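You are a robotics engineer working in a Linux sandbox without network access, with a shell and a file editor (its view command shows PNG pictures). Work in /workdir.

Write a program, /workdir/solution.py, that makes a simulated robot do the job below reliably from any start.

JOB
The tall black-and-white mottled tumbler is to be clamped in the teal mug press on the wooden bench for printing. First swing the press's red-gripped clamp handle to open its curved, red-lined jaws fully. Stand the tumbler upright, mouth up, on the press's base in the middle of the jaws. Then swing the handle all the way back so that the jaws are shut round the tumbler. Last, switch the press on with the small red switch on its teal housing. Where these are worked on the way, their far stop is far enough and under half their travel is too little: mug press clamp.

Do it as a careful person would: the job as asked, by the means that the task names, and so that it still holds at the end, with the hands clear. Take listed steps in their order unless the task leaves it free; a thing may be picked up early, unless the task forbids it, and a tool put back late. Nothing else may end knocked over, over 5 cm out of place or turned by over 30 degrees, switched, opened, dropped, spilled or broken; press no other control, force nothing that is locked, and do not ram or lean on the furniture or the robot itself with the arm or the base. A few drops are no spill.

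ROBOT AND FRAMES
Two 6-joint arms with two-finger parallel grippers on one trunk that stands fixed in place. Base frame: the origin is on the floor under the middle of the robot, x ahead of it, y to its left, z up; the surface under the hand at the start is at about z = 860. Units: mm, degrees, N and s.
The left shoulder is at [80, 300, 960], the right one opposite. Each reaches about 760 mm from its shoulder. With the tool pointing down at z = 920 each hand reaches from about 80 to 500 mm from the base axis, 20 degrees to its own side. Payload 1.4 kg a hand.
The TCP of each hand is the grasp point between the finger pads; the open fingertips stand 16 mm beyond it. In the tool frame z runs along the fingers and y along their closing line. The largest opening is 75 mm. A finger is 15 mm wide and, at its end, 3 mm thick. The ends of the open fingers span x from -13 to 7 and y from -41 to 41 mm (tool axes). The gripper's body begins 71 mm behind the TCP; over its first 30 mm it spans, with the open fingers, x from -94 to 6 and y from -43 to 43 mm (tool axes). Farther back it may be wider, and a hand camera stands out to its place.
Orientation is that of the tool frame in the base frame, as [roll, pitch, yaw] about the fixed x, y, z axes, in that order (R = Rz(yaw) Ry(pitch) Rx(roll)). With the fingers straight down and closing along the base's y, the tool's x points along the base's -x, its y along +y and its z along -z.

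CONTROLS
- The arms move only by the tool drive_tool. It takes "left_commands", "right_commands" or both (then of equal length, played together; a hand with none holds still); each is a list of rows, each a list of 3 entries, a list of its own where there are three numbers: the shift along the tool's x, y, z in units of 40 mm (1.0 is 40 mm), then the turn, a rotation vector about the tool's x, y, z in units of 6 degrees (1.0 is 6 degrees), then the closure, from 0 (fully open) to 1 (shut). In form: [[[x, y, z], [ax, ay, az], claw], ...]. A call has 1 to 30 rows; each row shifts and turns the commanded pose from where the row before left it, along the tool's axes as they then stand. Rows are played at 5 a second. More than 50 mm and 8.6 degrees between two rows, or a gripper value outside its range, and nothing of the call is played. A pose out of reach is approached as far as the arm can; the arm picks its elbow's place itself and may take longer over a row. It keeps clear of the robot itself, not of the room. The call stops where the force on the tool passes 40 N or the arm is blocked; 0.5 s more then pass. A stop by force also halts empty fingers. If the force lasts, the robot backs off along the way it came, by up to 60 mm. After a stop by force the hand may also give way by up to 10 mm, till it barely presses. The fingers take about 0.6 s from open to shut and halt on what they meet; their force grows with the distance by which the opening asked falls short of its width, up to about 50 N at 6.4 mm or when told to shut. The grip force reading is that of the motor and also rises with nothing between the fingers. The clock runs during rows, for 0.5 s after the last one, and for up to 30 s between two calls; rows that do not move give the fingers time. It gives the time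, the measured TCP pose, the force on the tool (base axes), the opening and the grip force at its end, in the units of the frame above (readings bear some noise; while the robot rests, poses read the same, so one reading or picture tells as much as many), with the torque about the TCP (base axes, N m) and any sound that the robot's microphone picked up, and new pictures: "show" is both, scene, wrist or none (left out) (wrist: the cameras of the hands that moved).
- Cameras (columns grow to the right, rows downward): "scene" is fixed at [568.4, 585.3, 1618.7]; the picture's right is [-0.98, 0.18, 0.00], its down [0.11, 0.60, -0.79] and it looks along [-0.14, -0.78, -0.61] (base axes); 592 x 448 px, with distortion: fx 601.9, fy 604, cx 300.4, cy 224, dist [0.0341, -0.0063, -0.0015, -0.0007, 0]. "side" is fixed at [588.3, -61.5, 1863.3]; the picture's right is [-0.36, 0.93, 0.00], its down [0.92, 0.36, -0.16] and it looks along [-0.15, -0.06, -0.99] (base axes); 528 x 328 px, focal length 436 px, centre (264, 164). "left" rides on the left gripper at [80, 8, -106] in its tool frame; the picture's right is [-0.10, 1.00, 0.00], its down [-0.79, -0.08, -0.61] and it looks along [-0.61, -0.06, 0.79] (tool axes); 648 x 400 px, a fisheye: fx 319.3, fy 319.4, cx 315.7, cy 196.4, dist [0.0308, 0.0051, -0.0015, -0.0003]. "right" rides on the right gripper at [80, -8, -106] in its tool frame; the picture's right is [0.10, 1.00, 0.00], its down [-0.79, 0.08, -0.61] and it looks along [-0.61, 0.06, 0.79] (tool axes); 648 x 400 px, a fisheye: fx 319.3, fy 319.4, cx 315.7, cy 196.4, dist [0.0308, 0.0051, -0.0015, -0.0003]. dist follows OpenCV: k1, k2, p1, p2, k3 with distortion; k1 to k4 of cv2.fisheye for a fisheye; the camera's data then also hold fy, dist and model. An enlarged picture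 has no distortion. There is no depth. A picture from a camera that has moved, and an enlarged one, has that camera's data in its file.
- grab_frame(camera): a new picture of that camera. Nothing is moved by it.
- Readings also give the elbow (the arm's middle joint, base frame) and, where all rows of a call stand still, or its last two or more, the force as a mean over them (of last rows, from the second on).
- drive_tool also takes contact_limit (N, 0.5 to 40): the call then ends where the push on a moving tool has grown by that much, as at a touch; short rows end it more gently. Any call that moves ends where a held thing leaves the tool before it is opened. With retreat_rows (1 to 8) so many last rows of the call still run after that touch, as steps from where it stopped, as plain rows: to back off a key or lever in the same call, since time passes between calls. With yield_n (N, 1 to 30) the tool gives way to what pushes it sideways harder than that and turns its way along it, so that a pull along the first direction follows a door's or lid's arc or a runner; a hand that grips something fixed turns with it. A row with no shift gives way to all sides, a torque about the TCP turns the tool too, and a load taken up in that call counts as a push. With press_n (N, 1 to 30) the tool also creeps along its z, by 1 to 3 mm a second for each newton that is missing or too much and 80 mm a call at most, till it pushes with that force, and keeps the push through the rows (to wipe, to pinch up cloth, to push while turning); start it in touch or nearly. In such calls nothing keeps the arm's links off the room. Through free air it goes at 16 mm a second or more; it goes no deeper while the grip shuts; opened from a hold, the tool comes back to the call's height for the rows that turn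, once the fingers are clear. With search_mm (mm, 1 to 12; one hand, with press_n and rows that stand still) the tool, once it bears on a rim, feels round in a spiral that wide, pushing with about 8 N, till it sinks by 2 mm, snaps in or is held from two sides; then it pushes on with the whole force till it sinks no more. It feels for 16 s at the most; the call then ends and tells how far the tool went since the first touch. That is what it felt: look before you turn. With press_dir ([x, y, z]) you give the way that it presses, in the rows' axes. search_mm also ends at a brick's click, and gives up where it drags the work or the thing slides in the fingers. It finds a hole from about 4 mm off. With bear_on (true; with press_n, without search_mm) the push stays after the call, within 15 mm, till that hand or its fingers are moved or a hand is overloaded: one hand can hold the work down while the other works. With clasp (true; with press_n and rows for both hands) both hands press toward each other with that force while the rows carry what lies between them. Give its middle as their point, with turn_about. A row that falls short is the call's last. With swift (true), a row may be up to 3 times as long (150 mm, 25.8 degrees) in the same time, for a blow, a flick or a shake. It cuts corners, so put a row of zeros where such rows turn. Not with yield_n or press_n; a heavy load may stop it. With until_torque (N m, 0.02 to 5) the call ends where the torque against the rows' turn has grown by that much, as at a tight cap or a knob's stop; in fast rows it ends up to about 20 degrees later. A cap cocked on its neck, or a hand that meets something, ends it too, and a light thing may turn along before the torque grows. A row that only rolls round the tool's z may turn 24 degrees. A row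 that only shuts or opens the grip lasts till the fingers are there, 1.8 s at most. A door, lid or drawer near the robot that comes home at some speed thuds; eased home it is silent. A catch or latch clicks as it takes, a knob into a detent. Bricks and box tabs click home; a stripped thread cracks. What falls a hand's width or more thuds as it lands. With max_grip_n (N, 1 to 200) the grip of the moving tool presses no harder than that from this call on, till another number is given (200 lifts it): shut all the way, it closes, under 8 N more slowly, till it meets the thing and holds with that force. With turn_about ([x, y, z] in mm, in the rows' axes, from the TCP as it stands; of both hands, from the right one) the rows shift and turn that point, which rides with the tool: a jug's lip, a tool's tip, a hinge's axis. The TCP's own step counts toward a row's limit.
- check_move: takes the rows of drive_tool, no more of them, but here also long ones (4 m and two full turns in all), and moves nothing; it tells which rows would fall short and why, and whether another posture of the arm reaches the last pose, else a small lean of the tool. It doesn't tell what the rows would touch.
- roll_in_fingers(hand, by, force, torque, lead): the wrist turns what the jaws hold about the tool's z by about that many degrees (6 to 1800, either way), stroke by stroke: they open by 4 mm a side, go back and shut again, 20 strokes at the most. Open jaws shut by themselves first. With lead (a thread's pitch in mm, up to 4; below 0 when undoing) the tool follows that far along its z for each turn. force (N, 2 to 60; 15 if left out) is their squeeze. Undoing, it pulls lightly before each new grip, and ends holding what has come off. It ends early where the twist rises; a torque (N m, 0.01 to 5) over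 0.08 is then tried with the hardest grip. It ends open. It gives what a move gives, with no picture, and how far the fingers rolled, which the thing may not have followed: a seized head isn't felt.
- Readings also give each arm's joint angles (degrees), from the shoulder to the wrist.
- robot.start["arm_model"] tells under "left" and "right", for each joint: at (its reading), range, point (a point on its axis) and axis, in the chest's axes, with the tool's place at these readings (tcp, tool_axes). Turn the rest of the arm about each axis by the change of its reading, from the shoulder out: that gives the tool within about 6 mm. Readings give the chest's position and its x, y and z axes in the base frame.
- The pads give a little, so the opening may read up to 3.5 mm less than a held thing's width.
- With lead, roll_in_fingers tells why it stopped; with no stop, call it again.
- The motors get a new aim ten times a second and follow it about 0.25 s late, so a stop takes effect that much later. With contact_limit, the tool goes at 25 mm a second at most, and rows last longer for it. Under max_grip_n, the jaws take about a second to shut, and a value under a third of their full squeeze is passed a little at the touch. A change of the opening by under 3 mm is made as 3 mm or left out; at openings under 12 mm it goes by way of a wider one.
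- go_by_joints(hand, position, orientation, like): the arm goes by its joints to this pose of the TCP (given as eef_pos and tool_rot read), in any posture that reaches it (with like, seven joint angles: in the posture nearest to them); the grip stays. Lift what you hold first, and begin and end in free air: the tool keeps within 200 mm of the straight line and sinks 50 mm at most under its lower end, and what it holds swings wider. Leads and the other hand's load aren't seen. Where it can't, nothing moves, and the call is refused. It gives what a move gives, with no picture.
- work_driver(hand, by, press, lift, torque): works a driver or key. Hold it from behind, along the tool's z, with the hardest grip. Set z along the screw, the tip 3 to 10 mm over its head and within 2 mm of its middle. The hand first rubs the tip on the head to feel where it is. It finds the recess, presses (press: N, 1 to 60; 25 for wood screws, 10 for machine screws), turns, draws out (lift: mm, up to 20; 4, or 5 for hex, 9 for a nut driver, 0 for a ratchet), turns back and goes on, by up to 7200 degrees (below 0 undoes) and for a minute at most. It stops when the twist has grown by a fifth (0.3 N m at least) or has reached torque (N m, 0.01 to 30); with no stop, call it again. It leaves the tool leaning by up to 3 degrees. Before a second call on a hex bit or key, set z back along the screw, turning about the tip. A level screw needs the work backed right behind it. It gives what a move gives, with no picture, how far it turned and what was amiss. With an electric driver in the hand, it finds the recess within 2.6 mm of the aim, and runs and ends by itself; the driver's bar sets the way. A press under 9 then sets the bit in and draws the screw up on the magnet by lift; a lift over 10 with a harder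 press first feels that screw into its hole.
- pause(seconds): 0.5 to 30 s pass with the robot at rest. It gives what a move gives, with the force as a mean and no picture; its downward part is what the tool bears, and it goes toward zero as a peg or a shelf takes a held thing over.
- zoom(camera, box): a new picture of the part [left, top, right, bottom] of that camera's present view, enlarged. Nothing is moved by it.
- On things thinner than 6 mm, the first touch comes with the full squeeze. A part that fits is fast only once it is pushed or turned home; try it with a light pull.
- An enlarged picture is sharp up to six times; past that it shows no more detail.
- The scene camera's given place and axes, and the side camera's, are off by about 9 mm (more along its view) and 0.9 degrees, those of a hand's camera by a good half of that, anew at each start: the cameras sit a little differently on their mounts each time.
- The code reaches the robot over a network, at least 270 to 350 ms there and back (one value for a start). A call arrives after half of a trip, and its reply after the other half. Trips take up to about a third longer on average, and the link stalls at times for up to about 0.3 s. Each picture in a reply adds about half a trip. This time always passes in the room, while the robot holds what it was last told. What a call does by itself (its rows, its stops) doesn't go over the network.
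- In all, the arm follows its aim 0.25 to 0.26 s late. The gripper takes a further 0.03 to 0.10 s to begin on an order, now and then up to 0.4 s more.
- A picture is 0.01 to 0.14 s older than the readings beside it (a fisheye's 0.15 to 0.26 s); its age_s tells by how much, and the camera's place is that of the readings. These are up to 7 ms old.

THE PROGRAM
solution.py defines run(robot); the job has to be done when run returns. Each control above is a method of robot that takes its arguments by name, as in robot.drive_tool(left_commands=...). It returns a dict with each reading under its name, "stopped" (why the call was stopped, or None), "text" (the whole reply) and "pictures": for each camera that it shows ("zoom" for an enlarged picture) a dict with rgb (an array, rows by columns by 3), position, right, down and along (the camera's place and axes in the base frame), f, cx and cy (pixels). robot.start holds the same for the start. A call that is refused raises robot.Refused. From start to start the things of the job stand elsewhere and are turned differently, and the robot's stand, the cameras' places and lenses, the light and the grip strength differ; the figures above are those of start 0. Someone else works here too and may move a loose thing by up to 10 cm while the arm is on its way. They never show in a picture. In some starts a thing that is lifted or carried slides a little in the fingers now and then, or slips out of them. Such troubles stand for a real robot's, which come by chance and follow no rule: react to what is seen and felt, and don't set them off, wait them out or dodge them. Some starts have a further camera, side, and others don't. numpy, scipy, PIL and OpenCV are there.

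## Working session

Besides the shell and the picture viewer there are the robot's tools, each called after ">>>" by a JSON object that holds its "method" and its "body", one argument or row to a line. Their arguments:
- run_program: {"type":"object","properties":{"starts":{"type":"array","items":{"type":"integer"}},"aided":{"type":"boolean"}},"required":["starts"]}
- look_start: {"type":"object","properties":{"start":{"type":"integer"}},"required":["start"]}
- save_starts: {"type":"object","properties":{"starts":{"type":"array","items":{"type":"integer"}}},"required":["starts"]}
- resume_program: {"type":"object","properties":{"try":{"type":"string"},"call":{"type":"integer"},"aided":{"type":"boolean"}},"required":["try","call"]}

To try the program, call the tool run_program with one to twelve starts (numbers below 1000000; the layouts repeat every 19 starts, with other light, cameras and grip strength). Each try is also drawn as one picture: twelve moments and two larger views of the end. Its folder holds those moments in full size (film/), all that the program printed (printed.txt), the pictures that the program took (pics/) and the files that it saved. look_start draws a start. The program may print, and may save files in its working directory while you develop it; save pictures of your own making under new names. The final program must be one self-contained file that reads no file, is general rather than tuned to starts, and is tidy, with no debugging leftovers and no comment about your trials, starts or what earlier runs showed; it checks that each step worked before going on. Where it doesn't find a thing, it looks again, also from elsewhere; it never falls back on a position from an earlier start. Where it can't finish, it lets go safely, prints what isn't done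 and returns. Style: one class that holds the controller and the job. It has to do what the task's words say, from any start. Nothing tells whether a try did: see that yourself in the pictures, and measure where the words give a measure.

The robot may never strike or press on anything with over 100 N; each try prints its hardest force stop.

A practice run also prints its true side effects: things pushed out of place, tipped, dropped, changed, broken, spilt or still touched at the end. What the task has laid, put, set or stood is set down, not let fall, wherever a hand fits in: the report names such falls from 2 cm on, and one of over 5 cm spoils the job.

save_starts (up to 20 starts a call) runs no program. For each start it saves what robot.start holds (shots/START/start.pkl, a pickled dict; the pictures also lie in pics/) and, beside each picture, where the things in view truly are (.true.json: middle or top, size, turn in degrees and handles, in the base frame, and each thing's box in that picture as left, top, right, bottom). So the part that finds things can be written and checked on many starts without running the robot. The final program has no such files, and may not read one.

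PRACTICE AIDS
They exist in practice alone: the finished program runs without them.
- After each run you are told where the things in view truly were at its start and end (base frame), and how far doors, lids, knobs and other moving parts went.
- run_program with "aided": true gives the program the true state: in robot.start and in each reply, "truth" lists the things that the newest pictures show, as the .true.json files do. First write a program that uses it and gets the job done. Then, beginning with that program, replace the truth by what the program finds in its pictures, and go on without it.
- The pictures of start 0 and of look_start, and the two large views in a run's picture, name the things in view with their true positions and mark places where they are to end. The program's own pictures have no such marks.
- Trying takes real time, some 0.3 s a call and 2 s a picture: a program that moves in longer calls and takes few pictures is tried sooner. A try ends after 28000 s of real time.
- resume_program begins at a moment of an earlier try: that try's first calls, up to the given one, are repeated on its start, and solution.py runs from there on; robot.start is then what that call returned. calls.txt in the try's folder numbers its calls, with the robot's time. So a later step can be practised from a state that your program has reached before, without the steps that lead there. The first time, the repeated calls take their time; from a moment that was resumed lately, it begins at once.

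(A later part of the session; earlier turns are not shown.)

```bash
cd /workdir && sed -n 900,1290p solution.py; grep -nE "truth|open\(|pickle|imwrite|debug|start [0-9]" solution.py; for d in runs/041_start* runs/042_start*; do cmp -s $d/solution.py solution.py && echo -n "same " || echo -n "DIFF "; wc -l < $d/calls.txt; done | tr '\n' ';'
```

```text
            raise self.Failed("there is no free way for the arm")
        legs = [np.linspace(a, b, int(np.linalg.norm((b - a) * scale) / step) + 2)[1:] for a, b in zip(best, best[1:])]
        return np.vstack(legs)

    def travel(self, goal):
        """Take the empty hand to goal(). Near the tumbler it looks on the way whether that has moved."""
        for _ in range(10):
            path = self.route(goal(), 30)
            count = len(path)
            if "cup" in self.known and not self.cup_on_press():
                near = self.gaps(*arm_balls(tool_pose(path)), self.cup_prism(self.state[CUP][:3])) < 110
                if near[:-8].any():
                    count = max(near.argmax(), 1) + 5
            reply = self.follow(tool_pose(path[:count]), show="both")
            if reply["stopped"]:
                raise self.Failed("the arm met something on its way")
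            self.look(reply)
            if count == len(path) and np.linalg.norm((goal() - path[-1])[:3]) < 25:
                return
        raise self.Failed("the hand did not get where it should")

    # ------------------------------------------------------------ the tumbler

    def survey(self):
        """Lift the hand clear of the bench, and look round until press and tumbler are found."""
        *fixed, own = self.unpack(self.robot.start)
        self.match(own, "fingers", 0.75)
        if not (self.search_press(fixed) and self.search_cup(fixed)):
            self.grip(10)
            self.go(tool_pose(stance_of(self.tool()) + [42, 0, 280, 0, -44]))
            self.grip(FULL_OPENING)
            self.look_round()

    def look_round(self):
        for y, yaw, pitch in ((-320, 20, 52), (-150, 10, 52), (-420, 20, 50), (-280, 20, 35)):
            stance = np.array([320, y, BENCH_Z + 290, yaw, pitch], float)
            if "press" in self.known:
                self.follow(tool_pose(self.route(stance, 30)))
            else:
                self.go(tool_pose(stance))
            self.look()
            if self.known >= {"press", "cup"}:
                return
        raise self.Failed("the %s was not found" % ("standing tumbler" if "press" in self.known else "press"))

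    def cup_stance(self, yaw, back=0.0):
        if "cup" not in self.known:
            raise self.Mishap("the tumbler is out of sight")
        return np.r_[self.state[CUP][:3] + [0, 0, HOLD_HEIGHT] - back * heading(yaw), yaw, HOLD_PITCH]

    def approach_yaw(self):
        """The way from which the hand has most room at the tumbler, straight from the arm if it can."""
        radial = bearing(self.cup_stance(0)[:3] - ARM_AXIS["right"])
        def merit(offset):
            stances = np.array([self.cup_stance(radial + offset, back) for back in (0, 50, 100)])
            return min(self.clearance(stances, with_cup=False).min(), 35) - abs(offset) / 4
        return radial + max(range(-60, 61, 10), key=merit)

    def pick_cup(self):
        """Slide the fingers round the tumbler, which is only just narrower than they open, and grip."""
        self.grip(FULL_OPENING)
        if "cup" not in self.known:
            self.look_round()
        if not self.cup_on_press():
            self.travel(lambda: self.cup_stance(self.approach_yaw(), 100))
        yaw = self.approach_yaw()
        def goal():
            if back < 90 and self.sightings["cup"].get("right") is False:
                raise self.Mishap("the hand's camera does not show the tumbler between the fingers")
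            return tool_pose(self.cup_stance(yaw, back))
        for back, tolerance in ((90, (8, 5, 10)), (40, (4, 1.5, 8)), (0, (5, 2.5, 4))):
            before = self.cup_stance(yaw)
            pictures = self.servo(goal, tolerance, 4 if back else 2)
            if np.linalg.norm(self.cup_stance(yaw) - before) > 30:
                raise self.Mishap("the tumbler moved away from the hand")
            if back == 90:
                self.blotches = self.pattern(pictures[-1], pose(self.state[CUP][:3], turn([0, 0, yaw])), 63, 110)
        self.relax(still=0)
        self.grip(0)
        if self.readings["right_opening"] < 60:
            raise self.Mishap("the fingers missed the tumbler")
        grip = pose(self.tool()[:3, 3], turn([0, 0, yaw]))
        depth, _, height = spot(np.linalg.inv(grip), self.state[CUP][:3]) * [1, 1, -1]
        self.held, self.load = np.linalg.inv(self.tool()) @ grip, CUP_WEIGHT
        self.restart(CUP, [depth, 0, height, 0, 0], [4, 1.5, 2, 1.5, 2])

    def back_off(self, distance, step=12):
        tool = self.tool()
        self.look(self.go(pose(-distance * heading(stance_of(tool)[3])) @ tool, step, show="both"))

    def hold_pose(self, foot, yaw):
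        """The tool's pose at which the held tumbler is upright with its foot at this place."""
        frames = self.frames()
        cup = np.linalg.inv(frames[TOOL]) @ frames[TUMBLER]
        rotation = tool_pose([0, 0, 0, yaw, HOLD_PITCH])[:3, :3]
        rotation = turn(np.degrees(np.cross(rotation @ cup[:3, 2], [0, 0, 1]))) @ rotation
        return pose(foot - rotation @ cup[:3, 3], rotation)

    def carry(self, target):
        """Carry the tumbler low over the bench to above target(), so that it cannot fall far."""
        height = BENCH_Z + CARRY_LIFT
        here = np.r_[self.frames()[TUMBLER][:2, 3], height]
        yaw = stance_of(self.tool())[3]
        self.servo(lambda: self.hold_pose(here, yaw), (5, 15, 15), 2, "both")
        for _ in range(6):
            place = np.r_[target()[:2], height]
            path = self.route(np.r_[place + [0, 0, HOLD_HEIGHT], bearing(place - ARM_AXIS["right"]), HOLD_PITCH], 14)
            leg = path if len(path) < 18 else path[:12]
            self.look(self.follow(np.array([self.hold_pose(np.r_[s[:2], height], s[3]) for s in leg]),
                                  learn=True, show="both"))
            self.check_hold()
            if leg is path:
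                return
        raise self.Failed("the tumbler did not get where it should")

    def check_hold(self):
        if self.held is not None and (self.state[HOLD] > HIGHEST_HOLD or abs(self.state[SWING]) > 15):
            raise self.Mishap("the tumbler slid too far through the fingers")

    def ground(self):
        """Where the held tumbler can stand: right under it, or before the base if it overhangs that."""
        frames = self.frames()
        foot = spot(np.linalg.inv(frames[BODY]), frames[TUMBLER][:3, 3])
        outside = self.plan_distance(foot - BASE_MIDDLE, BASE_HALF)
        if outside < -25:
            return self.on_press([*foot[:2], BASE_TOP])
        return self.on_press([foot[0] if outside > 50 else BASE_MIDDLE[0] - BASE_HALF[0] - 50, foot[1], 0])

    def set_down(self, foot):
        """Lower the tumbler until it stands, let go and draw the fingers straight back."""
        yaw = stance_of(self.tool())[3]
        self.go(self.hold_pose(foot - [0, 0, 6], yaw), 4)
        self.load = 0.0
        self.relax()
        cup, self.held = self.frames()[TUMBLER], None
        self.restart(CUP, [*cup[:2, 3], foot[2], 0, 0], [5, 5, 0.3, 0.3, 0.3])
        self.look(self.grip(FULL_OPENING, show="wrist"))
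        tool = self.tool()
        aside = (self.state[CUP][:3] - tool[:3, 3]) @ tool[:3, 1] * tool[:3, 1]
        self.go(pose(aside - 35 * heading(yaw)) @ tool, 6, still=0)
        self.back_off(65, 20)

    def room_at_handle(self, foot):
        """How far the arm keeps from a tumbler that stands at this place while it works the handle."""
        stances = [self.pushing_stance(angle, back) for angle in (0, 12, 24) for back in (0, 50, 105)]
        stances += [self.handle_stance(angle, back) for angle in (22, 34, 44) for back in (0, 65)]
        return self.gaps(*arm_balls(tool_pose(stances)), self.cup_prism(foot)).min()

    def cup_in_the_way(self):
        return "cup" in self.known and not self.cup_on_press() and self.room_at_handle(self.state[CUP][:3]) < 12

    def free_spot(self):
        """A bare place on the bench, left of the arm's way to the handle."""
        pictures, frames = self.all_pictures(), self.frames()
        disc = np.array(arc((0, 0), 55, [0], range(0, 360, 20)) + arc((0, 0), 30, [0], range(0, 360, 40)))
        def merit(place):
            wood = []
            for picture in pictures:
                eye = self.camera(picture)[:3, 3]
                pixels, seen = self.pixels(picture, place + disc)
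                seen &= self.cast(frames, eye, unit(place + disc - eye))[1] == NOTHING
                wood += list(warmth(colours_at(picture, pixels))[seen] > 0.4)
            room = self.room_at_handle(place)
            return 300 * np.mean(wood + [0.5]) + min(room, 45) + 10 * min(room - 20, 0)
        return max(placed(frames[BODY], box((-265, -245, -225, -205), (135, 150, 165, 180), [0])), key=merit)

    def with_cup(self, errand):
        """Pick the tumbler up and do the errand; after a mishap, let go and begin again."""
        for attempt in range(8):
            try:
                if attempt:
                    self.let_go()
                self.pick_cup()
                return errand()
            except self.Mishap as mishap:
                reason = str(mishap)
        raise self.Failed(reason)

    def let_go(self):
        """Stand the tumbler down close by, if it is still held, and draw the open fingers back."""
        if self.held is not None:
            foot = self.ground()
            if self.readings["right_opening"] > 60:
                level = np.r_[foot[:2], self.frames()[TUMBLER][2, 3]]
                self.go(self.hold_pose(level, stance_of(self.tool())[3]), 8, still=0)
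                return self.set_down(foot)
            self.restart(CUP, [*foot, 0, 0], [20, 20, 0.3, 0.3, 0.3])
            self.held, self.load = None, 0.0
        self.relax(still=0)
        self.grip(FULL_OPENING)
        self.back_off(70)

    def park_cup(self):
        place = self.free_spot()
        def errand():
            self.carry(lambda: place)
            self.set_down(place)
        self.with_cup(errand)

    def on_press(self, point):
        return spot(self.frames()[BODY], np.asarray(point, float))

    def seat_miss(self):
        return np.linalg.norm((self.frames()[TUMBLER][:3, 3] - self.on_press(SEAT))[:2])

    def seat_cup(self):
        """Slide the held tumbler in through the open jaws' gap and stand it in their middle."""
        def above(x, y):
            foot = self.on_press([x, y, BASE_TOP + SEAT_LIFT])
            return self.hold_pose(foot, bearing(foot - ARM_AXIS["right"]))
        if self.ground()[2] == BENCH_Z:
            self.carry(lambda: self.on_press([-145, 5, 0]))
            self.servo(lambda: above(-135, 8), (4, 8, 10), 6, "both")
            self.servo(lambda: above(-100, 8), (5, 5, 10), 5, "both")
        self.servo(lambda: above(-15, 8), (5, 4, 8), 3, "both")
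        # The wrist gives way as the tumbler touches down, which swings its foot a little forward.
        short = SEAT - [2.5, 0, 0]
        self.servo(lambda: above(*short[:2]), (5, 1.5, 2), 5, "both")
        self.set_down(self.on_press(short))

    def stand_cup(self):
        for _ in range(3):
            self.with_cup(self.seat_cup)
            self.look()
            if "cup" in self.known and any(self.sightings["cup"].values()) and self.seat_miss() < 5:
                return
        raise self.Failed("the tumbler does not stand in the middle of the jaws")

    # ------------------------------------------------------------ the clamp

    def handle_stance(self, angle, back=0.0, yaw=32.0, pitch=22.0):
        """The fingertips round the handle's grip at this angle of the jaw, or back from there.

        The hand lies fairly flat, so that the arm need not stretch out fully, where it would shake.
        """
        yaw = yaw + self.state[PRESS][2]
        grip = self.on_press(HINGE + turn([0, 0, -angle]) @ (HANDLE - HINGE))
        return np.r_[grip - back * heading(yaw, pitch), yaw, pitch]

    def pushing_stance(self, angle, back=0.0):
        """The grip lies deep between the fingers, against the palm, where it cannot slip."""
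        return self.handle_stance(angle, back - PALM_DEPTH, 58 - 0.7 * angle, 27.0)

    def jaw(self):
        return self.state[JAW]

    def see_jaw(self):
        """Find the press and the angle of its jaw anew after the hand has worked the handle."""
        pictures = self.all_pictures()
        self.loosen(PRESS, [6, 6, 2])
        self.forget_hand_error(10)
        self.scan(pictures, [JAW], MOVING_JAW, range(0, JAW_TRAVEL + 1, 2))
        if not self.confirm(pictures, "press"):
            self.search_press(self.all_pictures())

    def reach_for_handle(self, stance, distances):
        """Bring the open fingers round the grip by way of stance(angle, back), unless the tumbler hinders."""
        self.grip(HANDLE_OPENING)
        self.travel(lambda: stance(self.jaw(), distances[0]))
        if self.cup_in_the_way():
            return False
        for back in distances[1:]:
            self.servo(lambda: tool_pose(stance(self.jaw(), back)), (3.5, 3, 6), 3)
        return True

    def grip_handle(self):
        self.grip(0)
        return 10 < self.readings["right_opening"] < 24

    def leave_handle(self, distance):
        self.relax()
        self.grip(HANDLE_OPENING)
        self.go(pose((0, 0, 20)) @ self.tool() @ pose((0, 0, -distance)), 15)
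        self.see_jaw()

    def pushed_angle(self):
        """The angle of the jaw while its grip lies against the palm."""
        frames = self.frames()
        grip = spot(np.linalg.inv(frames[BODY]) @ frames[TOOL], np.array([0, 0, -PALM_DEPTH]))
        return bearing(HANDLE - HINGE) - bearing(grip - HINGE)

    def free_catch(self):
        """Push the handle out of its stiff catch, partly downward so that the loose press does not slide."""
        if not self.reach_for_handle(self.pushing_stance, (105, 65, 12)):
            return
        self.go(tool_pose(self.pushing_stance(self.jaw(), -3)), 4, still=0)
        if self.grip_handle():
            direction, start = heading(62 + self.state[PRESS][2], 24), self.read_pose()[:3, 3]
            self.strain(direction, [12, 19, 24, 27, 30, 32, 34, 36, 37.5],
                        lambda _: (self.read_pose()[:3, 3] - start) @ direction > 26)
            self.loosen(PRESS, [6, 6, 2])
            self.restart(JAW, self.pushed_angle(), 5)
            self.match(self.unpack(self.robot.grab_frame(camera="scene"))[0], "press")
            if self.pushed_angle() > 8:
                angles = np.linspace(self.pushed_angle(), 24, 5)
                self.follow(tool_pose([self.pushing_stance(angle) for angle in angles]))
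        self.leave_handle(105)

    def swing_handle(self, goal):
        """Lead the handle along its arc to this angle, which may lie a little beyond a stop."""
        if not self.reach_for_handle(self.handle_stance, (65, 35, 0)):
            return
        self.relax(still=0)
        if self.grip_handle():
            angles = np.linspace(self.jaw(), goal, int(abs(goal - self.jaw()) / 2.2) + 2)
            self.follow(tool_pose([self.handle_stance(angle) for angle in angles]))
        self.leave_handle(65)

    def open_clamp(self):
        for _ in range(9):
            if self.cup_in_the_way():
                self.park_cup()
            elif self.jaw() < 10:
                self.free_catch()
            else:
                self.swing_handle(JAW_TRAVEL + 4.5)
                if self.jaw() > JAW_TRAVEL - 1.5:
                    return
        raise self.Failed("the jaws did not open fully")

    def shut_clamp(self):
        for overshoot in (4, 7, 10):
            self.swing_handle(-overshoot)
            if self.jaw() < 1.2:
                return
        raise self.Failed("the jaws did not shut")

    # ------------------------------------------------------------ the switch

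    def switch_pose(self, back, rise=0.0):
        """The hand on its side, with the tip of its lower finger under the switch's lever."""
        rotation = tool_pose([0, 0, 0, self.state[PRESS][2] + 35, 10])[:3, :3] @ turn([0, 0, 90])
        tip = self.on_press(SWITCH_PIVOT + [-9 - back, 3, rise - 19])
        return pose(tip - rotation @ [1, -FULL_OPENING / 2, 16], rotation)

    def switch_is_on(self, reply):
        pictures = self.unpack(reply) or self.all_pictures()
        self.forget_hand_error(5)
        if not (self.match(pictures[-1], "press") or self.match_loosely(pictures[-1])):
            return False
        self.scan(pictures[-1:], [SWITCH], LEVER, range(0, SWITCH_TRAVEL + 1, 4))
        return self.state[SWITCH] > SWITCH_TRAVEL - 10

    def switch_on(self):
        def before_switch():
            return np.r_[self.on_press([-165, -135, 125]), self.state[PRESS][2] + 10, 25]
        self.grip(FULL_OPENING)
        self.travel(before_switch)
        for _ in range(3):
            self.look(self.go(self.switch_pose(55), 30, show="both"))
            for back in (20, 0):
                self.servo(lambda: self.switch_pose(back), (2.5, 3, 2.5))
            self.go(self.switch_pose(0, 8), 3)
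            self.strain(heading(self.state[PRESS][2] + 180, -68), range(4, 26, 3), self.switch_is_on, "wrist")
            self.relax()
            on = self.switch_is_on(self.go(pose(-45 * heading(self.state[PRESS][2])) @ self.tool(), 10, show="wrist"))
            if on:
                break
        self.go(tool_pose(before_switch()), 30)
        if not on:
            raise self.Failed("the switch did not go on")

    # ------------------------------------------------------------ the job

    def withdraw(self):
        self.travel(lambda: np.array([330, -300, BENCH_Z + 200, 0, 45.0]))

    def give_up(self):
        try:
            self.let_go()
            self.withdraw()
        except (self.Failed, self.robot.Refused) as trouble:
            print("The hand stays where it is: %s." % trouble)

    def run(self):
        steps = [("find the press and the tumbler", self.survey), ("open the jaws", self.open_clamp),
                 ("stand the tumbler in the jaws", self.stand_cup), ("shut the jaws", self.shut_clamp),
                 ("switch the press on", self.switch_on), ("take the hand clear", self.withdraw)]
        for number, (_, step) in enumerate(steps):
            try:
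                step()
            except (self.Failed, self.robot.Refused) as trouble:
                print("Stopped: %s. Not done: %s." % (trouble, "; ".join(name for name, _ in steps[number:])))
                return self.give_up()
        print("The tumbler is clamped in the press, and the press is on.")


def run(robot):
    MugPressJob(robot).run()
same 104;same 108;same 102;same 108;same 104;same 106;same 105;same 104;same 102;same 105;same 106;same 108;same 105;same 106;same 102;same 103;same 102;same 110;same 109;
```

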